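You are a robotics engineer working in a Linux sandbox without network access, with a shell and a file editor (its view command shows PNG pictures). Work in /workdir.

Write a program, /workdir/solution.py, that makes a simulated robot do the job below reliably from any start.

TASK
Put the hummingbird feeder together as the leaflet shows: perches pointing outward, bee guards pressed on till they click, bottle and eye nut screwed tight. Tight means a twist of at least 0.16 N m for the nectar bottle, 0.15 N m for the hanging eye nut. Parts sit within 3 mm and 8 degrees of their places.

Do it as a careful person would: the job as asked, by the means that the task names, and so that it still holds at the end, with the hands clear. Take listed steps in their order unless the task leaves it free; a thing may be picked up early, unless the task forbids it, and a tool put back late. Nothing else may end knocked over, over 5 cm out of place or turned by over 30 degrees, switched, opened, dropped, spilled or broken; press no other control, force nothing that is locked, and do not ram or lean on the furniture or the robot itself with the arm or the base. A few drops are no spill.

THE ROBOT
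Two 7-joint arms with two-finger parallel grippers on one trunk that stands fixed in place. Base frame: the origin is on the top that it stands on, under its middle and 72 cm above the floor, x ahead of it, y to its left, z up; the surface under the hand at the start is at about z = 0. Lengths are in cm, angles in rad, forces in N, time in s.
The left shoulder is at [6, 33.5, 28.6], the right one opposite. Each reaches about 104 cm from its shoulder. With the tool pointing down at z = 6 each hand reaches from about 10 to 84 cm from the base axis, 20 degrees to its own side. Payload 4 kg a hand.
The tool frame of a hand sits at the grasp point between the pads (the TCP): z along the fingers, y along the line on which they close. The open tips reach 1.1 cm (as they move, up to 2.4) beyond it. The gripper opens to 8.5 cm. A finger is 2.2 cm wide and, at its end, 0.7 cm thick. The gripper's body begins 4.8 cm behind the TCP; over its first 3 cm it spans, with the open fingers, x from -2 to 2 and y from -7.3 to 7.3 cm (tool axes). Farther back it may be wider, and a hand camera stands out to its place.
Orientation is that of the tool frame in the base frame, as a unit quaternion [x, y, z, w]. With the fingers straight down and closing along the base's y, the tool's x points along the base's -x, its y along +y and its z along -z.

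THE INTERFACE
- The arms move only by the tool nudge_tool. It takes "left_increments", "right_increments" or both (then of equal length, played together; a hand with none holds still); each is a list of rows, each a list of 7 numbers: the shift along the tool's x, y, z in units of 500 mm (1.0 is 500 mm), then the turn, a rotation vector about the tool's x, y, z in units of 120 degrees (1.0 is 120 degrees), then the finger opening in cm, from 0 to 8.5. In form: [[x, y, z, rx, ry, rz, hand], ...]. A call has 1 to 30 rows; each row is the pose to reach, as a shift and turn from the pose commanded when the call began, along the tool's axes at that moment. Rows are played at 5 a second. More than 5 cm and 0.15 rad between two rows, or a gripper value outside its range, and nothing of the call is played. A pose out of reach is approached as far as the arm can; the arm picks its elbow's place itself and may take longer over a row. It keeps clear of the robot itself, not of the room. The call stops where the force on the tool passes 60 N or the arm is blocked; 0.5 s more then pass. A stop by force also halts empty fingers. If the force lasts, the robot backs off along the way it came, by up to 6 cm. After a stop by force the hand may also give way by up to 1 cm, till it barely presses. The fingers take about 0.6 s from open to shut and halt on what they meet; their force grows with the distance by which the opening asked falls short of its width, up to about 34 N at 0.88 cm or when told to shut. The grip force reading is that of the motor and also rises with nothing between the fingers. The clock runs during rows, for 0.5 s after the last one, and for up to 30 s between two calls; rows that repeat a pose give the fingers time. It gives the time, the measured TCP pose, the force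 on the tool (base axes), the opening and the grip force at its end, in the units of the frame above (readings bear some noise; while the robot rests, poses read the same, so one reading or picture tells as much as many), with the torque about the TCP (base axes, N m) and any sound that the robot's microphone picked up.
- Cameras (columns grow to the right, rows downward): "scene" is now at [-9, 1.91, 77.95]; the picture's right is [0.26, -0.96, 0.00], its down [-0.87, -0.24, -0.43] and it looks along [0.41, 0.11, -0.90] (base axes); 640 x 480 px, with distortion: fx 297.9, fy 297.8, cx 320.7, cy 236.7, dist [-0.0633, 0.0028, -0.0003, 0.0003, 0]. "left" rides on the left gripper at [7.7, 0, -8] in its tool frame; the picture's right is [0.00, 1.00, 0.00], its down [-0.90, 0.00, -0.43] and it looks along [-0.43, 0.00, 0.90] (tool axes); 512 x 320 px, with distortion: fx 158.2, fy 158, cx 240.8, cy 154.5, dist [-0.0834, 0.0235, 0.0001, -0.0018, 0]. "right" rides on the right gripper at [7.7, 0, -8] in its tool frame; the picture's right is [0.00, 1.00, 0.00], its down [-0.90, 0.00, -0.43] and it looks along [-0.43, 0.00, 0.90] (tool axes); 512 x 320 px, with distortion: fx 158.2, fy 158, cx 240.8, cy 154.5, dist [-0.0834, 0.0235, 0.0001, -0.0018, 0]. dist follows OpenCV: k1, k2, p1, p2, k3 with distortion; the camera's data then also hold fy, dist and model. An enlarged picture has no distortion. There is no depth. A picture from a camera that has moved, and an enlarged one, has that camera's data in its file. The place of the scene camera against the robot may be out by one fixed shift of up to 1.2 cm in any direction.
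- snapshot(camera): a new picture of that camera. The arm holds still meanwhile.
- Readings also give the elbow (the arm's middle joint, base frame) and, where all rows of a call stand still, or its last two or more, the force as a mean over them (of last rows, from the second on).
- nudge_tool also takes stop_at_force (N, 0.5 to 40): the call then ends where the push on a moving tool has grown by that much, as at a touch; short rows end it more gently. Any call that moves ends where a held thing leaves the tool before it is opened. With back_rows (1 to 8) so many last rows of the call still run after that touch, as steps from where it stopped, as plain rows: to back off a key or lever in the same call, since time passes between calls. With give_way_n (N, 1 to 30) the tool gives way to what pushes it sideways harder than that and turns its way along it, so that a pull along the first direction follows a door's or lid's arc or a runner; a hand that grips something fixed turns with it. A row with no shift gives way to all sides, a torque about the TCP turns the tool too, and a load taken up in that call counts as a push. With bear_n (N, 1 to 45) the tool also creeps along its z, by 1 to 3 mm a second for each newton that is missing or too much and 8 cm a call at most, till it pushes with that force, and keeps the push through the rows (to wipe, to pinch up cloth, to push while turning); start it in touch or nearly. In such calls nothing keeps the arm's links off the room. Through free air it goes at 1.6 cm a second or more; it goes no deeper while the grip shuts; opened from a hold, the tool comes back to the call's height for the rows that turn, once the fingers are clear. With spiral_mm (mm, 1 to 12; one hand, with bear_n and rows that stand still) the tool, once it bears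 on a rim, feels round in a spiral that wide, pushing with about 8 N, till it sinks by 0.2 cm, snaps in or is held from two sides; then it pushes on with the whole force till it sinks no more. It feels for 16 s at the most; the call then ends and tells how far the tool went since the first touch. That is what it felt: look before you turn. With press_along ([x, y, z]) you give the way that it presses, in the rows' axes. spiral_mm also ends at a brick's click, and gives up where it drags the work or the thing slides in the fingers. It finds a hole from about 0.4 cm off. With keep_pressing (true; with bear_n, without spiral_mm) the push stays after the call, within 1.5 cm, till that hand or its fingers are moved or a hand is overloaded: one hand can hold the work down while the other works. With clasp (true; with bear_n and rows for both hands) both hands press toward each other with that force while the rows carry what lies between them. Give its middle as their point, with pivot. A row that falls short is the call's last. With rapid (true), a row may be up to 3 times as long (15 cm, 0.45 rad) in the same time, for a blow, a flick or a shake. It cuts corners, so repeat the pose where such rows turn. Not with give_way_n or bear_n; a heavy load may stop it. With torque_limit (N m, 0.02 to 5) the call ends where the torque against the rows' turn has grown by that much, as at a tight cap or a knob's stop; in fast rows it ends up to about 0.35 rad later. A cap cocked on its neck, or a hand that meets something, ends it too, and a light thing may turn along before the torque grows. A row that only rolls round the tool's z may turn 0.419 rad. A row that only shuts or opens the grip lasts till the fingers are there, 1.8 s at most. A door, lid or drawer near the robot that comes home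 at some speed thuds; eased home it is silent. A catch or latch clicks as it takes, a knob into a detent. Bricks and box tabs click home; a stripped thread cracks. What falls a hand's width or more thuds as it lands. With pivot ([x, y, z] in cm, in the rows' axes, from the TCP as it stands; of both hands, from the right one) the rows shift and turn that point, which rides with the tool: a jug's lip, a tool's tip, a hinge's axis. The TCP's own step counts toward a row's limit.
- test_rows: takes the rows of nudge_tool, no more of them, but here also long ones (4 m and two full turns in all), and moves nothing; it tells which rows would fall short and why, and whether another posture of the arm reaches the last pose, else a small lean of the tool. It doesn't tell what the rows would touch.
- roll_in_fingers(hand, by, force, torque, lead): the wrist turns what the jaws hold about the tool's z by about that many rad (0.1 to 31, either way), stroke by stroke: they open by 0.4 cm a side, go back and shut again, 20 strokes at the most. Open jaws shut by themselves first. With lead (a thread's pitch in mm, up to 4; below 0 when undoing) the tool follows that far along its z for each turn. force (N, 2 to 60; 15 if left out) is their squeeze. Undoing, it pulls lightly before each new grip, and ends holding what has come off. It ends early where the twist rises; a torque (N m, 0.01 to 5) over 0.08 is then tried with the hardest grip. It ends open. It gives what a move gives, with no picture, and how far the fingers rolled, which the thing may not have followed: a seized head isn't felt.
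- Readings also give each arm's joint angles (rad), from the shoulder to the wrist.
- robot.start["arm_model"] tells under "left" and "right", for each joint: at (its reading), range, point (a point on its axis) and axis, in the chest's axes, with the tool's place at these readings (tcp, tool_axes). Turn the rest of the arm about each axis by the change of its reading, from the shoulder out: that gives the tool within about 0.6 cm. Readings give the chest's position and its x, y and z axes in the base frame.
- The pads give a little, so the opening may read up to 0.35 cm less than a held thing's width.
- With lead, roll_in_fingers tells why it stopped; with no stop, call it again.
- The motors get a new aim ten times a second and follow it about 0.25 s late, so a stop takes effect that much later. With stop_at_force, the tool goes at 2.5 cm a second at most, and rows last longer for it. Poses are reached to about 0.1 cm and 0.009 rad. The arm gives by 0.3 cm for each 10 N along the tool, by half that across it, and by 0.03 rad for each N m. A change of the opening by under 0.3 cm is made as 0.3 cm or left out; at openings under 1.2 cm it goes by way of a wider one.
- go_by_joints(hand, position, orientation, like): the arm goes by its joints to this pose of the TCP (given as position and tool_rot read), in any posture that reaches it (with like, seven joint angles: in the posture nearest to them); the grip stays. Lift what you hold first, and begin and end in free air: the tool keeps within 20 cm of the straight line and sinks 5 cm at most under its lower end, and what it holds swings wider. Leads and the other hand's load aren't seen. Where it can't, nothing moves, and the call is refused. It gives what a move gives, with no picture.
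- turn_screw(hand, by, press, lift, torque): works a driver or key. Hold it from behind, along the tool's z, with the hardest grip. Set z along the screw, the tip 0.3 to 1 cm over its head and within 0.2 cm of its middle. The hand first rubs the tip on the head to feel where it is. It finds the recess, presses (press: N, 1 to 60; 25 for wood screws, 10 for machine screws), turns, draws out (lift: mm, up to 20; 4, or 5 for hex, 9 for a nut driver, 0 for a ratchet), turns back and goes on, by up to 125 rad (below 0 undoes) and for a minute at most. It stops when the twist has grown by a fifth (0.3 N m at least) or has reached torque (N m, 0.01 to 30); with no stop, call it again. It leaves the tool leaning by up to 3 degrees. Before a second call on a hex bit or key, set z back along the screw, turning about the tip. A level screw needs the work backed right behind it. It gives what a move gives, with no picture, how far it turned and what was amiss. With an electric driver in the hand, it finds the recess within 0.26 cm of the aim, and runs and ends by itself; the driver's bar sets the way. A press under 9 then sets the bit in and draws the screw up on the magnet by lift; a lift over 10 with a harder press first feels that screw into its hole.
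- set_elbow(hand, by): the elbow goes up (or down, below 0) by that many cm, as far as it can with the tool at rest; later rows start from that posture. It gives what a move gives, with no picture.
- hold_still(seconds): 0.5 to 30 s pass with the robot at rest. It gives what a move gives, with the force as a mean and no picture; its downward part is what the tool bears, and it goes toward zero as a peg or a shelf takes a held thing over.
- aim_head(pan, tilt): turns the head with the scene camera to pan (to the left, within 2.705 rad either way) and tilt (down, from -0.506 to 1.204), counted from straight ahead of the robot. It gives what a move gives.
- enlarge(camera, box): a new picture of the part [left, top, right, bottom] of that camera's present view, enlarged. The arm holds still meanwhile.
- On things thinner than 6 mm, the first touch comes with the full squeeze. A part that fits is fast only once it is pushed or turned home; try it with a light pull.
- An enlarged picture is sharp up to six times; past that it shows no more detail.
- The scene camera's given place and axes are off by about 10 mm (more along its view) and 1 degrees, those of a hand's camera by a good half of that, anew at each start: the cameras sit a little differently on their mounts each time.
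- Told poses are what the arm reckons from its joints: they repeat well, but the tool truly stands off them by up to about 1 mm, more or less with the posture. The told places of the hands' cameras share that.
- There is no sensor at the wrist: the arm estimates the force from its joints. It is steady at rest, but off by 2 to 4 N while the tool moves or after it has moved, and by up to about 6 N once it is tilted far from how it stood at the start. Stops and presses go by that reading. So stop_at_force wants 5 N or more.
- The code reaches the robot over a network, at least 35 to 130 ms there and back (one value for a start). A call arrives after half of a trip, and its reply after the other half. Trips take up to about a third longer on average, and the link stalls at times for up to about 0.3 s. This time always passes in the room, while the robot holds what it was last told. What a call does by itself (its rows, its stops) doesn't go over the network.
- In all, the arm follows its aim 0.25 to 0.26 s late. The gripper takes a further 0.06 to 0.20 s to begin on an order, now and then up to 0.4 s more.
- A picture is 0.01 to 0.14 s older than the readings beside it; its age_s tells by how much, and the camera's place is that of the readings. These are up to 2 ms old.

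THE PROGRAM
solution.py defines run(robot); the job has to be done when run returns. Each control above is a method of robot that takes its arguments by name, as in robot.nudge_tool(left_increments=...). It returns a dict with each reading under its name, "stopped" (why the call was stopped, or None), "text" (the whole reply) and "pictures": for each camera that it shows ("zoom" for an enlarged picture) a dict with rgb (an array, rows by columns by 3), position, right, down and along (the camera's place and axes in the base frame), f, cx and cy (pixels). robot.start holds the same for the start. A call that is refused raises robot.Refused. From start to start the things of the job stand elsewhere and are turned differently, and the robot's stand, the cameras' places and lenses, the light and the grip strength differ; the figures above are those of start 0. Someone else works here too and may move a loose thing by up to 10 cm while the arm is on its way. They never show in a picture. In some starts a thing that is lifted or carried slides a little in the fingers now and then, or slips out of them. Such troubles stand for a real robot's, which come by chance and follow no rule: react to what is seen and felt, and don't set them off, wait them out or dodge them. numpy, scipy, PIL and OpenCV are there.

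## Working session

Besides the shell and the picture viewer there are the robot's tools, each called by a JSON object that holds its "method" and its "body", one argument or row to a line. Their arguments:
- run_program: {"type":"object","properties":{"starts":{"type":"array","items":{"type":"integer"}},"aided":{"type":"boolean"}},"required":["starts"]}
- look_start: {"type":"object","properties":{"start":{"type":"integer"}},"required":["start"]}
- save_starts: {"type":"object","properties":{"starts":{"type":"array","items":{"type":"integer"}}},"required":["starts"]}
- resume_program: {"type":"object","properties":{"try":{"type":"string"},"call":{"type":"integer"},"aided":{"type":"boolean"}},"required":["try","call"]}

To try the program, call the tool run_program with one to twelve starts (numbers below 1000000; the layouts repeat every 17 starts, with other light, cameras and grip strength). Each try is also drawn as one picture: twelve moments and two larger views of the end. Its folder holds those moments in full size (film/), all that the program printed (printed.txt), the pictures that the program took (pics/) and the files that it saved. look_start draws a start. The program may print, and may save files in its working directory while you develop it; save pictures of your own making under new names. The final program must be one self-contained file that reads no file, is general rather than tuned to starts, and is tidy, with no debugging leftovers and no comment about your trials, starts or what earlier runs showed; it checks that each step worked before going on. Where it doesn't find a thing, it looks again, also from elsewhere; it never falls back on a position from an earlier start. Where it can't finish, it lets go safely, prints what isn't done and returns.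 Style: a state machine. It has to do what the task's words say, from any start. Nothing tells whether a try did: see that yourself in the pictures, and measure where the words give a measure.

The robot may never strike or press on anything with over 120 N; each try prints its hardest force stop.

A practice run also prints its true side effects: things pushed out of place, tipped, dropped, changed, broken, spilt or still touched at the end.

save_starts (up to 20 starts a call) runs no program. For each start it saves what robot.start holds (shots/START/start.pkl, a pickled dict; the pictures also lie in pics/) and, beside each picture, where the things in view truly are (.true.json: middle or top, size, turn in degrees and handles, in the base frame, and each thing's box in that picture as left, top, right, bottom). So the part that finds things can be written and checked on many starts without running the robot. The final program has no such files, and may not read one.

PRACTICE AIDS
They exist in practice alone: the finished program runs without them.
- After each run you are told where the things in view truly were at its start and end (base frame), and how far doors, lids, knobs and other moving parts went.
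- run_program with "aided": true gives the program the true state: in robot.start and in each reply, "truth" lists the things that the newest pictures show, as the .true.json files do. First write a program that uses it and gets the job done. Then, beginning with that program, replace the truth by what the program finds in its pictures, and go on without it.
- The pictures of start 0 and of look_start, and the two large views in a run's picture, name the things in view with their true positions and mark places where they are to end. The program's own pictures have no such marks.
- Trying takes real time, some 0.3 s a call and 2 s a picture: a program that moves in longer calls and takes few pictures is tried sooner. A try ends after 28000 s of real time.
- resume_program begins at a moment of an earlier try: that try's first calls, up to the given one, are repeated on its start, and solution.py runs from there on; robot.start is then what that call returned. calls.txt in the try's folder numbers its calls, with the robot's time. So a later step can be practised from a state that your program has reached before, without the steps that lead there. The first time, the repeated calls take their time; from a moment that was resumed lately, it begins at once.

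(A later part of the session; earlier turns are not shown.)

```bash
cd /workdir && sed -n 1,330p src/j_job.py
```

```text
# ---------------------------------------------------------------- the job

BEARING, TIGHT = 22.0, 0.25


class Thread:
    """How a part is screwed on: its thread's pitch and length, and where and how wide the fingers take it."""

    def __init__(self, pitch, length, tips, width, opening):
        self.lead, self.travel = pitch / (2 * PI), 2 * PI * length / pitch
        self.width, self.opening = width, opening
        self.grasp = shift(0, 0, tips + tip_reach(width)) @ pointing(PI / 2)


class Step:
    """A step of the leaflet: the parts' seats in the basin's frame, and how the parts go in.

    entry: how far above its seat a part meets the feeder.
    lean: how far the tool may lean there, in degrees.
    rest: how far above its seat it stands before it is pressed or screwed home.
    """

    def __init__(self, kind, circle, height, entry, lean, rest=0.0, thread=None):
        self.kind, self.entry, self.lean, self.rest, self.thread = kind, entry, lean * DEG, rest, thread
        self.seats = [turn(Z * k * FIFTH) @ shift(circle, 0, height) for k in range(kind.count)]


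STEPS = (Step(COVER, 0, 2.0, 2.1, 52),
         Step(FLOWER, TUBE_CIRCLE, 2.4, 1.7, 42),
         Step(GUARD, TUBE_CIRCLE, 3.35, 0.85, 52, 0.2),
         Step(PERCH, SOCKET_CIRCLE, 1.8, 1.2, 40),
         Step(BOTTLE, 0, 2.0, 1.39, 62, 0.9, Thread(0.3, 0.9, 10.9, 5.55, 7.6)),
         Step(MOAT, 0, 15.2, 3.15, 45),
         Step(NUT, 0, 17.3, 1.15, 12, 0.92, Thread(0.15, 0.92, 1.7, 0.47, 3.8)))
SEATS = [(step, k) for step in STEPS for k in range(step.kind.count)]


class Job:
    """The state machine. Each state is a method that returns the next one, or None at the end."""

    def __init__(self, robot):
        self.body = Body(robot)
        self.world = World(self.body.trunk)
        self.pilot = Pilot(self.body, self.world)
        self.todo, self.doubted = list(SEATS), set()
        self.part = self.plan = self.overview = None
        self.errand = self.fast = self.ready = self.inspected = False
        self.count, self.troubles = collections.Counter(), 0
        self.looks = collections.defaultdict(list)
        self.turned, self.idle = 0.0, []

    def run(self, state):
        while state:
            try:
                state = state()
            except (Trouble, ValueError, IndexError, cv2.error) as trouble:
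                print("Trouble:", trouble)
                self.troubles += 1
                state = self.recover if self.troubles < 30 else self.give_up if self.troubles < 33 else None

    def tried(self, what):
        """Counts a try, and tells how many there were since the last part went home."""
        self.count[what] += 1
        return self.count[what]

    @property
    def step(self):
        return self.todo[0][0]

    def seats(self):
        """The empty seats of the present step, in the base frame; they head the list."""
        return [self.world.basin.pose @ step.seats[k] for step, k in self.todo if step is self.step]

    def entry_of(self, part):
        """The entry of the list that stands for the seat nearest to a part."""
        return self.todo[norm(np.array(self.seats())[:, :3, 3] - part.pose[:3, 3]).argmin()]

    def seat_goal(self):
        """The empty seats as a goal; those that may not be empty after all come last."""
        seats, twins = self.seats(), self.step.kind.twins
        costs = [2.0 * (entry in self.doubted) for entry in self.todo[:len(seats)] for _ in twins]
        return Goal([seat @ twin for seat in seats for twin in twins], self.step, costs)

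    def seat_near(self, pose):
        return self.step.kind.twin_near(min(self.seats(), key=lambda seat: gap(seat, pose)[0]), pose)

    def arms_for(self, *points):
        """The arms, the one that works more easily at the points first."""
        def strain(arm):
            distances = np.array([norm((point - arm.chain.shoulder)[:2]) for point in points])
            return np.sum(np.maximum(np.abs(distances - 49) - 19, 0)) + 0.05 * distances.sum() + 3 * arm.parked

        return sorted(self.body.arms, key=strain)

    def face(self, point, arms, earlier=(), besides=()):
        """Takes the first of the arms that can do so to a view of a point, and returns it."""
        for arm in arms:
            if self.pilot.face(arm, point, earlier, besides):
                return arm
        raise Trouble(f"no camera gets a view of {point.round()}")

    def looks_at(self, point):
        """The camera poses from which a place was looked at before."""
        return self.looks[tuple(np.rint(point[:2] / 8))]

    def sight_feeder(self, arm):
        """Makes sure of the feeder's pose, looking from elsewhere if need be; tells whether the arm stayed put."""
        basin, others, earlier = self.world.basin, [arm.load] if arm.load else [], []
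        if self.world.track_feeder(arm.photograph(basin.middle, 11), others):
            return True
        while not self.world.find_feeder(arm.photograph(basin.middle, 30), others):
            earlier.append(arm.pose @ arm.mount)
            if len(earlier) > 4:
                raise Trouble("the feeder is not to be found")
            self.face(basin.middle + 12 * Z, [arm], earlier, self.world.feeder)
        return not earlier

    # ------------------------------------------------------------ getting to know the table

    def survey(self):
        """Finds the table, the leaflet, the basin and other large things with the scene camera."""
        for arm in self.body.arms:
            self.pilot.park(arm)
        view = self.overview = self.body.overview(0.3 * np.sin(2 * self.troubles))
        table = find_table(view)
        leaflet = table and find_leaflet(view, table)
        if not leaflet:
            raise Trouble("the table or the leaflet is not in view")
        spots = grid(table.middle, 76, 0.7)
        basin = find_basin(view, spots[on_table(table, spots, 6)], [leaflet])
        if not basin or basin.score < 0.3:
            raise Trouble("the basin is not in view")
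        self.world.feeder, self.world.things = [basin], []
        self.world.set_table(table, leaflet, [arm.chain.shoulder for arm in self.body.arms])
        self.world.observe(view, (COVER, BOTTLE, RACK, STAND, MOAT))
        for thing in self.world.all_but():
            thing.doubt = 3.0
        self.pilot.choose_homes()
        return self.calibrate

    def calibrate(self):
        """Learns how each hand's camera truly sits, from views of the basin."""
        basin, marks = self.world.basin, {thing: thing.middle for thing in self.world.all_but()}
        for arm in self.arms_for(basin.middle)[::-1]:
            views, poses, arm.eye = [], [], Eye()
            for _ in range(4):
                self.face(basin.middle, [arm], [view.pose for view in views], [basin])
                self.body.rest()
                views.append(arm.photograph(basin.middle, 12.5))
                poses.append(sight_basin(views[-1], basin))
                basin.pose = shift(*poses[-1][:2, 3], 0) @ turn(Z * heading(poses[-1]))
            if not calibrate_eye(arm.eye, views, poses, basin):
                raise Trouble("the views of the basin do not agree")
        basin.doubt = 0.1
        for thing in [thing for thing in self.world.things if thing.kind in (COVER, RACK, STAND, MOAT)]:
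            if thing.doubt > 1:
                arm = self.face(thing.middle, self.arms_for(thing.middle), besides=[thing])
                self.world.observe(arm.photograph(thing.middle, max(thing.solid.radius + 3, 11)), (COVER, BOTTLE, RACK, STAND, MOAT))
        pairs = [(self.overview.project(mark), thing.middle) for thing, mark in marks.items()
                 if thing.doubt < 1 and thing in self.world.all_but()]
        aim_eye(self.overview, *map(np.array, zip(*pairs)))
        return self.take_stock

    def take_stock(self):
        """Finds the loose parts in the scene camera's view, now that the hands have shown how it sits."""
        view, self.overview = self.overview, None
        table = find_table(view)
        leaflet = find_leaflet(view, table) or self.world.of(LEAFLET)[0]
        self.world.set_table(table, leaflet, [arm.chain.shoulder for arm in self.body.arms])
        self.pilot.choose_homes()
        leaflet.doubt, self.ready = 1.0, True
        self.world.things = [thing for thing in self.world.things if thing.doubt < 2 or thing.kind in FURNITURE]
        self.world.observe(view)
        cells = grid(table.middle, 76, 4)
        self.world.cells = cells[on_table(table, cells, 2)] + 0.5 * Z
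        self.world.visits = 0.5 * self.world.in_sight(view, self.world.cells)
        return self.choose

    # ------------------------------------------------------------ one part after the other

    def choose(self):
        """Picks the next part to work on, or looks for one."""
        if not self.todo:
            return self.finish if self.inspected else self.inspect
        if self.tried("choice") > 45 or self.body.reading["time"] > 4500:
            return self.give_up
        if self.count["choice"] % 5 == 3 and any(step is self.step for step, _ in self.doubted):
            return self.recheck
        known = self.world.of(self.step.kind)
        if not known or self.count["choice"] % 3 and all(part.failures > 1 for part in known):
            return self.resurvey if self.tried("search") % 12 == 4 else self.search
        self.part = min(known, key=lambda part: 15 * part.failures + 0.2 * norm(part.middle - self.world.basin.middle)
                        + 4 * self.arms_for(part.middle, self.world.basin.middle)[0].parked - 10 * (part is self.part))
        self.errand = False
        return self.look

    def resurvey(self):
        """Has another look over the whole table."""
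        for arm in self.body.arms:
            self.pilot.park(arm)
        self.world.observe(self.body.overview(0.4 * np.sin(2 * self.tried("survey") - 2)))
        return self.choose

    def search(self):
        """Looks for a missing part: at patches of its colour first, then wherever the hands have looked least."""
        world, kind = self.world, self.step.kind
        hints = [(len(self.looks_at(spot)), -k) for k, (hinted, spot) in enumerate(world.hints) if hinted.colour == kind.colour]
        if hints and (min(hints)[0] < 2 or self.count["search"] % 2):
            spot, radius = world.hints.pop(-min(hints)[1])[1], 9
        else:
            closeness = np.exp(-(cdist(world.cells, world.cells) / 9) ** 2)
            spot, radius = world.cells[np.argmax(closeness @ 0.1 ** world.visits)], 13
            world.visits[norm(world.cells - spot) < 7] += 0.3
        self.look_about(spot, radius, self.arms_for(spot), self.looks_at(spot))
        return self.choose

    def look_about(self, point, radius, arms, earlier, besides=()):
        """Brings what is known about a place up to date; returns the arm that looked."""
        arm = self.face(point, arms, earlier, besides)
        self.body.rest()
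        view = arm.photograph(point, radius)
        self.looks_at(point).append(view.pose)
        self.world.observe(view)
        return arm

    def look(self):
        """Has a close look at the part and its neighbours, from two sides if its pose is in doubt."""
        part, world, size = self.part, self.world, self.part.solid.radius
        part.doubt = max(part.doubt, 0.4)
        arm = self.look_about(part.middle, max(10, size + 4), self.arms_for(part.middle, world.basin.middle),
                              self.looks_at(part.middle) * bool(part.failures), [part])
        if part not in world.things:
            return self.choose
        if size < 4:
            first, others = arm.photograph(part.middle, size + 2), neighbours(world.all_but(part), part.middle, 12)
            found = recognise(first, part.kind, part.middle, 0.5, others, [part.pose], 5)
            if found.score > 0.8 * GOOD and (part.kind is PERCH or found.score < 0.65 or not lies_flat(found)):
                self.face(found.middle, [arm], [first.pose], [part])
                self.body.rest()
                second = arm.photograph(found.middle, size + 3)
                found = best_of_both(first, second, found, others)
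            if found.score < GOOD:
                world.things.remove(part)
                world.hints.append((part.kind, part.middle))
                return self.choose
            part.pose = part.kind.lowered(found.pose, max(found.cloud[:, 2].min(), -0.03))
            part.score, part.doubt = found.score, 0.15
        return self.make_plan

    def make_plan(self):
        """Plans to take the part to its seat; failing that, to clear the way or to lay it down more handily."""
        part, pilot, goal = self.part, self.pilot, self.seat_goal()
        arms = self.arms_for(part.middle, self.world.basin.middle)[::-1 if part.failures % 3 == 2 else 1]

        def seat(skip=()):
            return None if self.errand else next(filter(None, (pilot.transfer(arm, part, goal, skip) for arm in arms)), None)

        blockers = self.world.riders(part) or ([] if self.errand else self.squatters(part))
        for attempt in (seat, functools.partial(pilot.set_aside, arms, part)):
            if not blockers:
                self.plan = attempt()
                if self.plan:
                    return self.pick
                bold = attempt(self.world.loose)
                blockers = pilot.in_the_way(bold, part) if bold else []
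        if not blockers or min(thing.failures for thing in blockers) > 1:
            self.plan = pilot.set_aside(arms, part, rough=True)
            if self.plan:
                return self.pick
        part.failures += 1
        if not blockers or self.tried("errand") > 15:
            return self.choose
        self.part = min(blockers, key=lambda thing: thing.failures)
        self.errand = self.part.kind is not self.step.kind
        return self.look

    def squatters(self, part):
        """The loose things that lie on the empty seats, unless the part is one of them."""
        seats = [Thing(self.step.kind, seat) for seat in self.seats()]
        found = [thing for thing in self.world.loose
                 if thing.failures < 3 and any(seat.distance(thing.cloud[::5], 0.3).min() < 0.15 for seat in seats)]
        return [] if part in found else found

    def pick(self):
        """Goes to the part, makes sure that it is still there, grips it and lifts it."""
        part, plan, arm = self.part, self.plan, self.plan.arm
        arm.grip(plan.pick.opening)
        self.pilot.go(arm, plan.pick.backed)
        self.body.rest()
        planned = part.pose
        there = self.world.track(arm.photograph(part.middle, part.solid.radius + 1), part)
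        if not there or np.greater(gap(planned, part.kind.twin_near(part.pose, planned)), (0.45, 0.2)).any():
            part.failures += 1
            return self.choose if self.tried("pick") > 20 else self.make_plan if there else self.look
        part.pose = part.kind.twin_near(part.pose, planned)
        tool = part.pose @ plan.grasp
        tips = moved_balls(tool, finger_balls(plan.width))
        tool = shift(Z * max(0.0, part.cloud[:, 2].min() + 0.1 - (tips[:, 2] - tips[:, 3]).min())) @ tool
        arm.line(tool @ shift(0, 0, -2.5))
        if arm.line(tool, 0.3, stop_at_force=9)["stopped"] or gap(arm.pose, tool)[0] > 0.3:
            arm.line(tool @ shift(0, 0, -BACK))
            raise Trouble(f"the fingers did not get to the {part.kind.name}")
        arm.grip(0)
        if not max(0.15, 0 if plan.rough else plan.width - 0.55) < arm.width < plan.width + 0.4:
            arm.grip(plan.pick.opening)
            arm.line(tool @ shift(0, 0, -BACK))
            raise Trouble(f"the grip on the {part.kind.name} is not as planned")
        self.world.things.remove(part)
        arm.take(part, inverse(arm.pose) @ part.pose)
        self.count["replan"] = 0
        arm.line(shift(Z * LIFT) @ arm.pose)
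        return self.carry

    def carry(self):
        """Takes the part to where it hovers near its goal, and checks the grip on it and the goal."""
        part, plan, arm = self.part, self.plan, self.plan.arm
        arm.check_load()
        self.pilot.go(arm, plan.place.raised)
        self.body.rest()
        arm.check_load()
        view = arm.photograph(carry(arm.pose @ arm.hold, part.solid.middle), part.solid.radius + 1)
        seen = arm.measure_load(view, self.world.all_but())
        if not plan.goal.step:
            return self.set_down
        if not seen or part.score < SURE and part.kind not in SEE_THROUGH and self.tried("unsure") < 2:
            self.count["replan"] += 3
            return self.replan
        stayed = self.sight_feeder(arm)
```

```bash
cd /workdir && sed -n 331,700p src/j_job.py
```

```text
        change = gap(self.seat_near(plan.end) @ inverse(arm.hold), plan.place.tool)
        return self.insert if stayed and np.less(change, (0.7, 0.17)).all() else self.replan

    def replan(self):
        """Plans anew where to take the held part: to a seat if that is still the aim, else to a clear spot."""
        part, plan, arm = self.part, self.plan, self.plan.arm
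        part.pose, grasp = plan.pick.tool @ arm.hold, inverse(arm.hold)
        seats = [self.seat_goal()] if self.tried("replan") < 4 and plan.goal.step else []
        for goal in itertools.chain(seats, self.pilot.resting_places(arm, part)):
            place = self.pilot.placing(arm, part.kind, grasp, plan.width, goal, (), arm.q)
            if place and self.pilot.route(arm, arm.q, place.raised, arm.width, arm.cargo):
                self.plan = Plan(arm, grasp, plan.width, goal, plan.pick, place)
                return self.carry
        raise Trouble(f"there is no place for the {part.kind.name}")

    def set_down(self):
        """Lowers the part onto the table and lets go."""
        part, plan, arm = self.part, self.plan, self.plan.arm
        tool = part.kind.lowered(plan.end) @ inverse(arm.hold)
        if (gap(tool, plan.place.tool)[1] > 0.2
                or self.world.clearance(moved_balls(tool, hand_balls(arm.width)), self.body.trunk) < -0.05):
            tool = plan.place.tool
        hand = moved_balls(tool, hand_balls(arm.width))
        height = min(carry(tool @ arm.hold, part.solid.points)[:, 2].min(), (hand[:, 2] - hand[:, 3]).min())
        arm.line(shift(Z * (1.5 - height)) @ tool)
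        arm.line(shift(Z * (-0.02 - height)) @ tool, 0.2, stop_at_force=7)
        arm.release(plan.place.opening)
        part.pose, part.doubt, part.failures = part.kind.at_rest(part.pose)[0], 1.0, 0
        self.world.things.append(part)
        return self.choose

    def aim(self, seat):
        """Measures the held part and the opening below it in one picture; returns the tool's pose for the seat."""
        part, arm, world = self.part, self.plan.arm, self.world
        self.body.rest()
        mouth = seat[:3, 3] + Z * (self.step.entry - 0.5)
        view = arm.photograph(mouth + Z * 1.5, min(part.solid.radius + 2.5, 8))
        before = arm.hold
        if (not arm.measure_load(view, world.all_but())
                or np.greater(gap(part.kind.twin_near(arm.hold, before), before), (0.7, 0.17)).any()):
            raise Trouble(f"the {part.kind.name} has moved in the fingers")
        if part.kind is not COVER:
            motion, score, _ = world.refit_feeder(view.focused(mouth, 2.8), [part], 0.4, SLIDING)
            if score > 0.4:
                seat = motion @ seat
        return seat @ inverse(arm.hold)

    def insert(self):
        """Puts the part on its seat and lets go, aiming anew if it does not get there."""
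        part, plan, arm, step = self.part, self.plan, self.plan.arm, self.step
        seat, clicks = self.seat_near(plan.end), self.body.clicks
        self.turned, self.idle = 0.0, []
        for spiral in (3, 4, 5):
            arm.line(shift(Z * (step.entry + 2.5)) @ seat @ inverse(arm.hold))
            if self.start_thread(seat) if part.kind is NUT else self.lower(seat, spiral):
                arm.release(plan.place.opening)
                clicked = part.kind is GUARD and self.body.clicks > clicks
                self.fast = not step.rest
                spin = heading(inverse(seat) @ part.pose) if step.thread else 0.0
                part.pose, part.doubt = seat @ shift(Z * step.rest) @ turn(Z * spin), 0.1
                self.world.feeder.append(part)
                return self.tick if clicked else self.verify
            arm.line(shift(Z * (step.entry + 1)) @ arm.pose, 0.7)
            arm.check_load()
            self.world.track_feeder(arm.photograph(self.world.basin.middle, 11), [part])
            seat = self.seat_near(seat)
        self.count["replan"] += 3
        raise Trouble(f"the {part.kind.name} does not go onto its seat")

    def lower(self, seat, spiral):
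        """Lowers the held part, feeling for the opening if it catches; tells whether it went in."""
        arm, step, clicks = self.plan.arm, self.step, self.body.clicks
        tool = self.aim(seat)
        if step.thread:
            tool = self.gauge(tool)
        caught = tool[2, 3] + min(step.rest + 0.4, (step.rest + step.entry) / 2)
        arm.line(shift(Z * (step.entry + 0.6)) @ tool, 1.0)
        arm.line(shift(Z * (step.rest - 0.4)) @ tool, 0.15, stop_at_force=7)
        arm.check_load()
        if arm.pose[2, 3] > caught:
            arm.bear(9, spiral_mm=spiral)
            arm.ease()
        return arm.pose[2, 3] < caught or self.body.clicks > clicks

    def gauge(self, tool):
        """Touches the rim of the basin's neck with the bottle; returns the tool's pose, corrected in height."""
        arm, entry = self.plan.arm, self.step.entry
        beside = shift(0.75 * unit(tool[:3, 1] * (1, 1, 0))) @ tool
        arm.line(shift(Z * (entry + 0.7)) @ beside, 1.0)
        arm.line(shift(Z * (entry - 0.8)) @ beside, 0.15, stop_at_force=7)
        tool = shift(Z * (arm.pose[2, 3] - tool[2, 3] - entry)) @ tool
        arm.line(shift(Z * 0.5) @ arm.pose, 1.0)
        return tool

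    def start_thread(self, seat):
        """Sets the held nut on its stud and turns it; tells whether the thread drew it down."""
        arm, step = self.plan.arm, self.step
        back, ahead = self.pilot.leeway(arm, arm.q, seat[:3, 3], arm.width, ())
        run_up = min(max(4.5 - ahead, 0), back - 0.6)
        arm.glide(arm.orbit(seat[:3, 3], -run_up))
        tool = self.aim(seat @ turn(Z * run_up))
        arm.line(shift(Z * (step.entry + 0.5)) @ tool, 1.0)
        arm.line(shift(Z * (step.rest - 0.5)) @ tool, 0.15, stop_at_force=7)
        arm.check_load()
        arm.bear(9)
        start, axis = arm.pose, (arm.pose @ arm.hold)[:3, 3]
        for _ in range(2):
            arm.bear(9, arm.orbit(axis, min(ahead + run_up, 4.5) / 2))
        self.turned = arm.rolled_since(start)
        caught = start[2, 3] - arm.pose[2, 3] > 0.4 * step.thread.lead * self.turned
        arm.ease()
        if not caught:
            arm.glide(arm.orbit(axis, -self.turned - 0.6))
            arm.line(shift(Z * 1.2) @ arm.pose, 0.3)
            arm.glide(arm.orbit(axis, run_up + 0.6))
        return caught

    def verify(self):
        """Checks in a picture that the part is on its seat, and goes on to fasten it if it needs that."""
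        part = self.part
        if self.unconfirmed([part], 3):
            part.doubt = 0.45
            return self.reject
        askew = gap(self.seat_near(part.pose), part.pose)[1] > 6.5 * DEG
        if part.kind is FLOWER and askew and self.tried("askew") < 3:
            return self.reject
        return self.tick if self.fast else self.screw if self.step.thread else self.press

    def tick(self):
        """Strikes the part's seat off the list."""
        part, entry = self.part, self.entry_of(self.part)
        part.pose = frame(part.pose[:3, :3], self.seat_near(part.pose)[:3, 3])
        self.todo.remove(entry)
        self.doubted.discard(entry)
        self.count.clear()
        self.part = None
        return self.choose

    def unconfirmed(self, parts, views):
        """Those of the feeder's parts that no picture shows on their seats, from here or from other sides."""
        arm, earlier = min(self.body.arms, key=lambda arm: arm.parked), []
        while parts and len(earlier) < views:
            if earlier or arm.parked:
                arm = self.face(parts[0].middle, [arm, arm.other], earlier, parts[:1])
            self.body.rest()
            self.sight_feeder(arm)
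            earlier.append(arm.pose @ arm.mount)
            parts = [part for part in parts if not self.is_seated(arm, part)]
        return parts

    def is_seated(self, arm, part):
        """Whether a picture shows a part of the feeder where it should be; notes how a flower is turned there."""
        view = arm.photograph(part.middle, part.solid.radius + 1.5)
        trial, others = Thing(part.kind, part.pose), self.world.all_but(part)
        view = view.around(part.middle, part.solid.radius + 1, 60 / part.solid.radius + 10)
        slide(view, trial, 0.3, others)
        if part.kind is FLOWER:
            best_spin(view, trial, others, 0.1)
        fit([trial.expect(SNUG)], [view], reaches_for(view, trial, 0.2), others)
        found = part.kind.twin_near(trial.pose, part.pose)
        coloured = part.kind is not GUARD or filled(view, trial, others) > 0.35
        seated = (trial.score > 0.4 and trial.seen > 0.25 and coloured
                  and gap(found, part.pose)[0] < 0.4 and angle(found[:3, 2], Z) < 9 * DEG)
        if seated and part.kind is FLOWER:
            part.pose = part.pose @ turn(Z * heading(inverse(part.pose) @ found))
        return seated

    def reject(self):
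        """Counts a part that is not properly on its seat among the loose ones again."""
        part = self.part
        self.doubted.add(self.entry_of(part))
        self.world.feeder.remove(part)
        self.world.things.append(part)
        self.world.hints.append((part.kind, part.middle))
        part.failures += 1
        return self.look if part.doubt > 0.3 else self.make_plan

    def recheck(self):
        """Looks whether a seat that counts as empty has its part after all."""
        world, step, middle = self.world, self.step, self.world.basin.middle
        arm = self.face(middle, self.arms_for(middle), self.looks_at(middle), world.feeder)
        self.looks_at(middle).append(arm.pose @ arm.mount)
        self.body.rest()
        self.sight_feeder(arm)
        for seat in self.seats():
            part = Thing(step.kind, seat @ shift(Z * step.rest))
            if self.is_seated(arm, part):
                world.things = [thing for thing in world.things if not clashes(thing, [part])]
                world.feeder.append(part)
                self.part, self.fast = part, not step.rest
                return self.verify
        return self.choose

    def press(self):
        """Pushes a bee guard home with the shut finger tips; if it does not click, once more and harder."""
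        part, clicks, again = self.part, self.body.clicks, self.tried("press") > 1
        top = shift(part.pose[:3, 3] + Z * (part.solid.high[2] + tip_reach(0)))
        tools = [top @ pointing(k * PI / 4) for k in range(8)]
        arm, tool = self.pilot.stand_over(self.arms_for(part.middle), tools, 0, [part], 4)
        self.body.rest()
        before = part.middle
        self.world.track_feeder(arm.photograph(self.world.basin.middle, 11))
        tool = shift(part.middle - before) @ tool
        arm.line(shift(Z * 0.6) @ tool, 1.0)
        arm.bear(38 if again else 28, [arm.pose] * 12)
        arm.line(shift(Z * BACK) @ tool)
        arm.grip(3)
        self.fast = again
        return self.tick if self.body.clicks > clicks else self.verify

    def screw(self):
        """Turns the part by half turns until it is tight."""
        part, thread, before = self.part, self.step.thread, self.part.pose
        tools = [part.pose @ twin @ thread.grasp for twin in part.kind.twins]
        arm, tool = self.pilot.stand_over(self.arms_for(part.middle), tools, thread.opening, [part], 8, PI + 0.3)
        self.body.rest()
        if self.tried("stand") % 3 and not (self.sight_feeder(arm) and gap(before, part.pose)[0] < 1.5):
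            return self.screw
        blocked = arm.line(part.pose @ inverse(before) @ tool, 0.5, stop_at_force=9)["stopped"]
        back, ahead = self.pilot.leeway(arm, arm.q, part.pose[:3, 3], thread.opening, [part])
        span = (ahead - back + PI) / 2
        for _ in range(0 if blocked else int(max(thread.travel - self.turned, 0) / PI) + 5):
            poses = [arm.pose]
            if span < 0.5:
                poses += [shift(Z * 1.5) @ pose for pose in (arm.pose, *arm.roll(-PI, 0.25))]
                span += PI
            level = shift(Z * (part.pose @ thread.grasp - poses[-1])[2, 3]) @ poses[-1]
            arm.opening = thread.opening
            arm.glide(poses + between(poses[-1], level, 0.8))
            arm.grip(0)
            if abs(arm.width - thread.width) > 0.4:
                break
            span -= self.stroke(arm, span)
            if self.fast:
                break
        arm.grip(thread.opening)
        arm.line(shift(Z * 8) @ arm.pose)
        if not self.fast:
            self.turned = min(self.turned, thread.travel / 2)
            raise Trouble(f"the {part.kind.name} could not be screwed tight")
        self.body.rest()
        self.sight_feeder(arm)
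        return self.tick

    def stroke(self, arm, span):
        """Turns the gripped part clockwise by up to `span`, bearing down so that the feeder stays; returns the angle."""
        part, thread = self.part, self.step.thread
        arm.bear(BEARING)
        start, done, tight = arm.pose, 0.0, False
        self.idle.append(arm.twist)
        for _ in range(10):
            free = thread.travel - 1.4 - self.turned - done
            poses = arm.roll(min(span - done, free), 0.25) if free > 0.3 else arm.roll(min(span - done, 0.5), 0.1)
            if arm.bear(BEARING, poses, torque_limit=0.3)["stopped"] or arm.twist > np.mean(self.idle) + TIGHT:
                tight = self.measure_twist(arm) > TIGHT
            done = arm.rolled_since(start)
            if tight or span - done < 0.3:
                break
        jammed = tight and self.turned + done < thread.travel - PI and self.tried("jam") < 3
        if jammed:
            arm.bear(BEARING, arm.roll(-done, 0.2))
            done = 0.0
        arm.ease()
        self.turned, self.fast = self.turned + done, tight and not jammed
        height = self.seats()[0][2, 3] + thread.lead * max(thread.travel - self.turned, 0)
        part.pose = shift(Z * (height - part.pose[2, 3])) @ part.pose @ turn(-Z * done)
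        return done

    def measure_twist(self, arm):
        """The twist that the gripped part holds against a little further turning."""
        twists = []
        arm.bear(BEARING)
        for by in (0.1, 0.04, 0.04):
            arm.bear(BEARING, arm.roll(by, 0.05))
            twists.append(arm.twist)
        return np.mean(twists) - np.mean(self.idle)

    def inspect(self):
        """Looks the finished feeder over, and puts back on the list what is no longer on its seat."""
        world, self.inspected = self.world, True
        missing = self.unconfirmed([part for part in world.feeder if part.kind in (GUARD, PERCH)], 6)
        self.todo = [(step, k) for step, k in SEATS for part in missing
                     if part.kind is step.kind and gap(world.basin.pose @ step.seats[k], part.pose)[0] < 1]
        self.doubted = set(self.todo)
        world.feeder = [part for part in world.feeder if part not in missing]
        return self.choose

    def recover(self):
        """After trouble: gets the arms clear, and goes on from how things stand."""
        for arm in self.body.arms:
            if arm.lost_load:
                lost, arm.load = arm.load, None
                spot = carry(arm.pose @ arm.hold, lost.solid.middle) * (1, 1, 0) + Z
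                self.world.hints.append((lost.kind, spot))
                arm.grip(arm.held_width + 1)
                arm.line(shift(Z * 4) @ arm.pose, stop_at_force=10)
                self.look_about(spot, 14, [arm, arm.other], ())
                return self.choose
            if not arm.load and not arm.opening:
                arm.grip(arm.width + 2)
            if self.pilot.room(arm, arm.q[None], arm.width, arm.cargo, other=arm.other.q)[0] < 0:
                arm.line(shift(Z * 4) @ arm.pose, 0.7, stop_at_force=10)
        if not self.ready:
            return self.survey
        if any(arm.load for arm in self.body.arms):
            return self.replan
        if self.part in self.world.feeder:
            return self.tick if self.fast and self.step.thread else self.verify
        if self.part:
            self.part.failures += 1
        return self.choose

    def finish(self):
        for arm in self.body.arms:
            self.pilot.park(arm)

    def give_up(self):
        """Lets go safely, gets the hands out of the way and tells what is not done."""
        for arm in self.body.arms:
            with contextlib.suppress(Trouble):
                if arm.load:
                    drop = carry(arm.pose @ arm.hold, arm.load.solid.points)[:, 2].min()
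                    arm.line(shift(-Z * drop) @ arm.pose, 0.5, stop_at_force=7)
                    arm.release(min(arm.width + 1.5, OPEN))
                self.pilot.park(arm)
        print("Not done:", ", ".join(step.kind.name for step, _ in self.todo))


def run(robot):
    job = Job(robot)
    job.run(job.survey)
```

```bash
cd /workdir && cat tmp/devtail.py tmp/x6.py build.py ed.py off.py st.sh sh.sh; cat tmp/u3.py | head -60; cat tmp/u5.py | head -50
```

```text
# ================================================================ DEV HARNESS
import time, pickle, io, sys, traceback, base64, zlib
np.set_printoptions(precision=2,suppress=True,linewidth=200)
KINDS={k.name:k for k in (*BY_SIZE,BASIN,LEAFLET,TABLE)}
class Pk(pickle.Pickler):
    def persistent_id(s,o):
        if isinstance(o,Kind): return ('kind',o.name)
        if isinstance(o,Step): return ('step',o.kind.name)
        if isinstance(o,Solid):
            for k in KINDS.values():
                if k.solid is o: return ('solid',k.name)
        if isinstance(o,(Spy,View)): return ('none',0)
        if isinstance(o,type) and o.__name__ in ('Job','Body','Arm','World','Pilot','Thing','Eye','Chain','Plan','Goal','Visit'): return ('cls',o.__name__)
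class Up(pickle.Unpickler):
    def persistent_load(s,p):
        t,n=p
        return {'kind':lambda:KINDS[n],'solid':lambda:KINDS[n].solid,'step':lambda:[x for x in STEPS if x.kind.name==n][0],'none':lambda:None,'cls':lambda:globals()[n]}[t]()
def dumps(job):
    job.body.reading={k:v for k,v in job.body.reading.items() if k not in('pictures','arm_model','truth')}
    f=io.BytesIO(); Pk(f).dump(job); return f.getvalue()
def loads(b):
    j=Up(io.BytesIO(b)).load()
    for k,v in dict(doubted=None,inspected=False,turned=0.,idle=[]).items(): j.__dict__.setdefault(k,v)
    j.pilot.__dict__.setdefault('misses',0); j.world.trunk=j.body.trunk
    if not isinstance(j.doubted,set):
        for a in j.body.arms: a.home=PARK
        if j.world.table: j.pilot.choose_homes()
        j.doubted=set(); j.todo=[(st,int(np.argmin([norm((s-x)[:3,3]) for x in st.seats]))) for st,s in j.todo]
        if j.plan: j.plan.rough=False
    return j
class D: t0=time.time(); job=None; pending=[]; out=None; n=0; log=[]; cps=[]; draw=True
def say(*a):
    print(*[f'{x:.2f}' if isinstance(x,(float,np.floating)) else x for x in a],file=D.out); D.out.flush()
def overlay(view,things):
    im=view.rgb[:,:,::-1].clip(0,255).astype(np.uint8).copy()
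    for b in things:
        if view.local(b.middle)[2]<2 or not view.shows(view.project(b.middle),-b.solid.radius*view.scale(b.middle)): continue
        o=Outline(view,b,[c for c in things if c is not b],500)
        if not len(o.points): continue
        px=o.locate()[1]
        for (x,y),r in zip(np.rint(px).astype(int),o.rim): im[y,x]=(255,0,255) if r else (255,120,0)
        cv2.putText(im,f'{b.kind.name.split()[-1][:2]}{b.score*100:.0f}',tuple(np.clip(px.max(0),10,view.size-[35,3]).astype(int).tolist()),0,.38,(255,0,0),1)
    return im
def flush():
    while D.pending and D.draw:
        n,v=D.pending.pop(0); j=D.job
        try:
            im=overlay(v,j.world.all_but()+[a.load for a in j.body.arms if a.load]+([j.world.table] if j.world.table and not v.screens else []))
            cv2.putText(im,f'{n} {D.state}',(2,12),0,.4,(0,255,255),1); cv2.imwrite(f'v{n:04d}.jpg',im)
        except Exception as e: say('overlay',repr(e))
class Spy:
    def __init__(s,robot): s._r=robot; s.start=robot.start; s.Refused=robot.Refused
    def __getattr__(s,name):
        def f(**k):
            flush()
            try: r=getattr(s._r,name)(**k)
            except s.Refused as e:
                say('  REFUSED',name,str(e)[:300]); D.log.append((D.n,name,k,str(e))); raise
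            D.n+=1
            D.log.append((D.n,name,k,{a:({c:{x:y for x,y in p.items() if x!='rgb'} for c,p in b.items()} if a=='pictures' else b) for a,b in r.items() if a!='truth'}))
            extra={a:b for a,b in r.items() if not a.startswith(('left_','right_','left j','right j','chest','head','stopped in','hardest','stops so')) and a not in('time','text','pictures','stopped','truth')}
            if name!='enlarge' and (r['stopped'] or extra): say('  ',D.n,name,(r['stopped'] or '')[:110],str(extra)[:400] if extra else '')
            return r
        return f
def after(cls,name,fn):
    old=getattr(cls,name)
    def new(*a,**k):
        t=time.process_time(); r=old(*a,**k); fn(r,time.process_time()-t,*a,**k); return r
    setattr(cls,name,new)
def p6(T): return np.r_[T[:3,3],rotvec(T[:3,:3])/DEG]
def att(T): return f'{T[:3,3]} tilt {np.arccos(np.clip(T[2,2],-1,1))/DEG:.0f}'
after(Arm,'photograph',lambda r,t,*a:D.pending.append((D.n,r)))
after(Body,'overview',lambda r,t,*a:D.pending.append((D.n,r)))
after(Pilot,'transfer',lambda r,t,s,arm,part,goal,skip=(),rough=None:say('   transfer',arm.name,'seat' if goal.step else 'aside',len(skip),'ROUGH' if rough else '',t,
      r and f'lean {angle(r.pick.tool[:3,2],-Z)/DEG:.0f}>{angle(r.place.tool[:3,2],-Z)/DEG:.0f} w {r.width} open {r.pick.opening:.1f} {r.place.opening:.1f} to {att(r.end)}'))
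def wrapd(cls,name,get,label):
    old=getattr(cls,name)
    def new(*a,**k):
        A=get(*a).copy(); r=old(*a,**k); B=get(*a); say('  ',D.n,name,r,label(A,B,*a)); return r
    setattr(cls,name,new)
dl=lambda A,B:np.r_[B[:3,3]-A[:3,3],rotvec(B[:3,:3]@A[:3,:3].T)/DEG]
wrapd(World,'track',lambda s,v,t,*a:t.pose,lambda A,B,s,v,t,*a:f'{dl(A,B)} z {t.cloud[:,2].min():.2f} s {t.score:.2f}')
after(World,'refit_feeder',lambda r,t,*a:setattr(D,'rf',r[1:]))
wrapd(World,'track_feeder',lambda s,*a:s.basin.pose,lambda A,B,s,*a:f'{dl(A,B)} s {np.array(D.rf)}')
after(World,'refit_feeder',lambda r,t,s,v,o,reach,spread:spread is SLIDING and say('    local',carry(r[0],v.focus[0])-v.focus[0],r[1],r[2]))
def rd(arm,tag):
    say('    ',D.n,tag,'p',arm.pose[:3,3],'q7',arm.q[6],'F',arm.read('contact_force'),'T',np.array2string(arm.read('ft_torque'),precision=3),'w',arm.read('grip_width'))
def dz(arm):
    j=D.job
    if arm.load and j.plan.goal.step and D.state=='insert': return (arm.pose@arm.hold)[:3,3]-j.seat_near(j.plan.end)[:3,3]
_bear=Arm.bear
def bear(s,force,poses=(),**k):
    a=dz(s); r=_bear(s,force,poses,**k)
    if 'spiral_mm' in k: say('    spiral',a,'->',dz(s))
    return r
Arm.bear=bear
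_rel=Arm.release
def release(s,o):
    if dz(s) is not None: say('    release at',dz(s))
    _rel(s,o)
Arm.release=release
_fit=fit
def fit(things,*a,**k):
    _fit(things,*a,**k); D.lastfit=things[0]
after(Job,'is_seated',lambda r,t,s,arm,part:say('  ',D.n,'seated',r,dl(part.pose,part.kind.twin_near(D.lastfit.pose,part.pose)),'s',D.lastfit.score,'seen',D.lastfit.seen))
wrapd(Arm,'measure_load',lambda s,*a:s.hold,lambda A,B,s,*a:f'{dl(A,B)} s {s.load.score:.2f} w {s.read("grip_width")} y {carry(B,s.load.solid.middle)[1]:.2f}')
after(Job,'stroke',lambda r,t,s,arm,span:say('    ',D.n,f'stroke {r:.2f}/{span:.2f} turned {s.turned:.1f} z {s.part.pose[2,3]:.2f} tcp {arm.pose[:3,3]} q7 {arm.q[6]:.2f} idle {s.idle[-1]:.2f} w {arm.width}',s.fast))
after(Job,'measure_twist',lambda r,t,s,arm:say('    ',D.n,'twist',r))
after(Job,'gauge',lambda r,t,s,tool:say('    gauge',r[2,3]-tool[2,3]))
after(Job,'start_thread',lambda r,t,s,seat:say('    thread',r,s.turned,dz(s.plan.arm),[round(c[3][s.plan.arm.name+'_position'][2],2) for c in D.log[-5:]]))
wrapd(World,'find_feeder',lambda s,*a:s.basin.pose,lambda A,B,s,*a:f'{dl(A,B)}')
def state_line(j,name):
    flush(); D.state=name
    D.cps.append((D.n,name,dumps(j)))
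    p=j.part
    say(f'[{len(D.cps)-1}] #{D.n} t={j.body.reading["time"]:.0f} cpu={time.process_time():.0f} w={time.time()-D.t0:.0f} {name}',f'{p.kind.name} {att(p.pose)} s {p.score:.2f}' if p and name in('look','make_plan') else '')
def save():
    pickle.dump((D.log,D.cps),open('log.pkl','wb'))
def devrun(j,state):
    while state:
        state_line(j,state.__name__)
        if state.__name__=='choose': save()
        try: state=state()
        except (Trouble, ValueError, IndexError, cv2.error) as e:
            say('TROUBLE',e if isinstance(e,Trouble) else traceback.format_exc()); print('Trouble:',str(e)[:90])
            j.troubles+=1
            state=j.recover if j.troubles<getattr(D,"most",8) else j.give_up
        if j.body.reading['time']>getattr(D,'limit',2600) or time.time()-D.t0>getattr(D,'wall',4500): say('LIMIT'); print('LIMIT'); break
        if hasattr(D,'stop') and state and D.stop(j,state.__name__): break
    state_line(j,'end')
RESUME=None
def setup(job): pass
def run(robot):
    D.out=open('log.txt','w'); spy=Spy(robot)
    try:
        if RESUME:
            D.n,name,b=RESUME; job=D.job=loads(zlib.decompress(base64.b64decode(b))); job.body.robot=spy; job.body.reading.update(robot.start)
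        else:
            job=D.job=Job(spy); name='survey'
        setup(job); devrun(job,getattr(job,name))
    except Exception:
        say(traceback.format_exc()); print(traceback.format_exc()[-600:])
    save()
def setup(job):
    D.limit=3200; D.wall=5300; D.most=12
"""build.py [final] [extra files...] [resume RUN CP]"""
import sys,pickle,base64,zlib
from dev import source
a=sys.argv[1:]; s=source()
if 'final' not in a:
    s+=open('tmp/devtail.py').read()
    for f in a:
        if f.endswith('.py'): s+='\n'+open(f).read()
    if 'resume' in a:
        i=a.index('resume'); n,name,b=pickle.load(open(f'runs/{a[i+1]}/log.pkl','rb'))[1][int(a[i+2])]
        s+=f'\nRESUME=({n},{name!r},{base64.b64encode(zlib.compress(b))!r})\n'; print('resume at call',n,name)
compile(s,'solution.py','exec'); open('solution.py','w').write(s); print(len(s.splitlines()),'lines')
def sub(f,a,b,n=1):
    import glob
    f=glob.glob(f'/workdir/src/{f}_*.py')[0] if len(f)==1 else f
    s=open(f).read(); assert s.count(a)>=1,(f,a); open(f,'w').write(s.replace(a,b,n))
def between(f,a,b,new):
    import glob
    f=glob.glob(f'/workdir/src/{f}_*.py')[0] if len(f)==1 else f
    s=open(f).read(); i=s.index(a); j=s.index(b,i+1) if b else len(s); open(f,'w').write(s[:i]+new+s[j:])
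"""Offline access to dev runs: exec(open('off.py').read())"""
from dev import *
exec(compile(source()+open('/workdir/tmp/devtail.py').read(),'/workdir/tmp/_sol.py','exec'),globals()); open('/workdir/tmp/_sol.py','w').write(source()+open('/workdir/tmp/devtail.py').read()); draw.g=globals()
D.out=sys.stdout; D.draw=False
class Run:
    def __init__(s,name):
        s.dir=glob.glob(f'/workdir/runs/{name}*')[0]; s.log,s.cps=pickle.load(open(s.dir+'/log.pkl','rb'))
        s.calls={n:(nm,k,r) for n,nm,k,r in s.log if not isinstance(r,str)}
        s.files=sorted(glob.glob(s.dir+'/pics/*zoom.png'),key=lambda f:int(f.split('/')[-1].split('_')[0])); s.shots=[n for n,(nm,k,r) in s.calls.items() if nm=='enlarge']
    def job(s,n):
        return loads([c for c in s.cps if c[0]<n][-1][2])
    def cp(s,k): return loads(s.cps[k][2])
    def reading(s,n):
        d={}
        for m in range(max(n-4,min(s.calls)),n+1): d.update(s.calls[m][2])
        return d
    def view(s,n,job=None):
        job=job or s.job(n); nm,k,r=s.calls[n]; p=dict(r['pictures']['zoom']); f=s.files[s.shots.index(n)]
        assert abs(json.load(open(f[:-4]+'.json'))['f']-p['f'])<1,'index'
        p['rgb']=cv2.imread(f)[:,:,::-1]; job.body.reading.update(s.reading(n))
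        arm=job.body.arms[HANDS.index(k['camera'])]; job.body.enlarge=lambda *a:p
        return arm.photograph(np.zeros(3),1),arm
#!/bin/bash
grep '^\[\|TROUBLE' runs/$1/log.txt | grep -v 'choose\|tick\|carry\|pick\|insert\|verify\|recover' | sed 's/ w=[0-9]*//; s/; the commanded.*//' | awk '{ if ($5=="search"||$5=="recheck"||$5=="resurvey") {printf "%s%s ", $1,substr($5,1,5); nl=1} else { if(nl) print ""; nl=0; print } }' | cut -c1-${2:-200}
#!/bin/bash
# sh.sh RUN fromCP toCP
awk -v a=$2 -v b=$3 '/^\[/{k=substr($1,2,length($1)-2)+0} k>=a&&k<=b' runs/$1/log.txt | grep -v 'None$' | grep -v 'track_feeder True' | grep -v '\] .* \(choose\|tick\) $' | sed 's/; the commanded pose.*//; s/the force on the tool changed by as much as was asked/force/; s/ w=[0-9]*//' | cut -c1-${4:-140}
import re,glob,pickle,numpy as np,sys
from scipy.spatial.transform import Rotation as Ro
np.set_printoptions(precision=2,suppress=True,linewidth=200)
def vec(l): return np.array(re.findall(r'\[([^\]]*)\]',l)[0].split(),float)
kind=sys.argv[1]; rows=[]
for d in sorted(glob.glob('runs/01[56]_start*')):
    log,cps=pickle.load(open(d+'/log.pkl','rb')); calls={n:(nm,k,r) for n,nm,k,r in log if not isinstance(r,str)}
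    L=open(d+'/log.txt').read().split('\n'); cur=''
    for i,l in enumerate(L):
        if l.startswith('[') and 'make_plan' in l: cur=l.split('make_plan ')[1].split(' [')[0]
        if l.startswith('[') and l.rstrip().endswith('insert') and cur==kind:
            blk=[]
            for m in L[i+1:i+40]:
                if m.startswith('[') and 'verify' not in m: break
                blk.append(m)
            ml=[m for m in blk if 'measure_load' in m]
            if not ml: continue
            n=int(ml[0].split()[0]); hand=calls[n][1]['camera']
            if n+2 not in calls or hand+'_tool_rot' not in calls[n+2][2]: continue
            R=Ro.from_quat(calls[n+2][2][hand+'_tool_rot']).as_matrix()
            ex=R[:,0]*[1,1,0]; ex/=np.linalg.norm(ex); ey=np.cross(ex,[0,0,1.]); F=np.array([ex,ey])
            lean=np.degrees(np.arctan2(R[:,2]@ex,-R[2,2]))
            loc=[m for m in blk if 'local' in m]; sp=[m for m in blk if 'spiral' in m]; rel=[m for m in blk if 'release at' in m]; tf=[m for m in blk if 'track_feeder True' in m]
            o=dict(run=d[5:],n=n,hand=hand,lean=lean,loc=F@vec(loc[0]) if loc else None,sp=vec(sp[0])[2] if sp else None,rel=np.r_[F@vec(rel[0]),vec(rel[0])[2]] if rel else None,tf=F@vec(tf[-1])[:3] if tf and rel and not sp else None,s=float(ml[0].split(' s ')[1].split()[0]),
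                   locs=float(loc[0].split(']')[1].split()[0]) if loc else 0)
            rows.append(o)
pickle.dump(rows,open(f'tmp/ins_{kind}.pkl','wb'))
for lo,hi in ((-60,-15),(-15,-5),(-5,5),(5,15),(15,60)):
    r=[o for o in rows if lo<=o['lean']<hi]
    if not r: continue
    g=[o for o in r if o['tf'] is not None and o['loc'] is not None]
    print(lo,hi,len(r),'spirals',sum(o['sp'] is not None for o in r),*( (f'{k} {np.mean([o[k] for o in g],0)} {np.std([o[k] for o in g],0)}' for k in ('loc','rel','tf')) if g else ()))
for o in rows:
    if o['sp'] is not None: print(o['run'],o['n'],o['hand'],round(o['lean']),o['loc'],o['locs'],'caught',o['sp'],o['rel'])
print('----')
out=[]
for o in rows:
    L=open(f"runs/{o['run']}/log.txt").read().split('\n')
    i=[k for k,l in enumerate(L) if l.strip().startswith(f"{o['n']} measure_load")][0]
    k=i; d=np.zeros(6); tr=None
    while not L[k].rstrip().endswith('pick'):
        if 'measure_load' in L[k]: d+=vec(L[k])
        if ' track True' in L[k]: tr=float(L[k].split(' z ')[1].split()[0])
        k-=1
    if abs(o['lean'])<6 and '65' not in o['run'] and np.abs(d[:3]).max()<0.5: out.append([o['sp'] is not None,*d,tr,o['s'],float(L[i].split(' y ')[1]),float(L[i].split(' w ')[1].split()[0])])
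out=np.array(out,float)
for c in (0,1): print(c,(out[:,0]==c).sum(),out[out[:,0]==c,1:].mean(0),out[out[:,0]==c,1:].std(0))
for col,name in ((1,'dx'),(2,'dy'),(3,'dz'),(7,'z'),(9,'y')):
    o=out[np.argsort(out[:,col])]; print(name,[(round(b[:,col].mean(),2),round(b[:,0].mean(),2)) for b in np.array_split(o,5)])
import re,glob,pickle,numpy as np,sys,collections
np.set_printoptions(precision=2,suppress=True,linewidth=200)
def vec(l): return np.array(re.findall(r'\[([^\]]*)\]',l)[0].split(),float)
res=collections.defaultdict(list)
for kind in ('flower','bee guard'):
  for o in pickle.load(open(f'tmp/ins_{kind}.pkl','rb')):
    if not o['run'].startswith('016'): continue
    L=open(f"runs/{o['run']}/log.txt").read().split('\n')
    k=[k for k,l in enumerate(L) if l.strip().startswith(f"{o['n']} measure_load")][0]; d=np.zeros(6)
    while not L[k].rstrip().endswith('pick'):
        if 'measure_load' in L[k]: d+=vec(L[k])
        k-=1
    res[o['run'][-2:],o['hand'][0]].append(f"{kind[0]}{d[0]*100:+.0f},{d[1]*100:+.0f}{'*' if o['sp'] else ''}")
for k in sorted(res): print(*k,*res[k])
```

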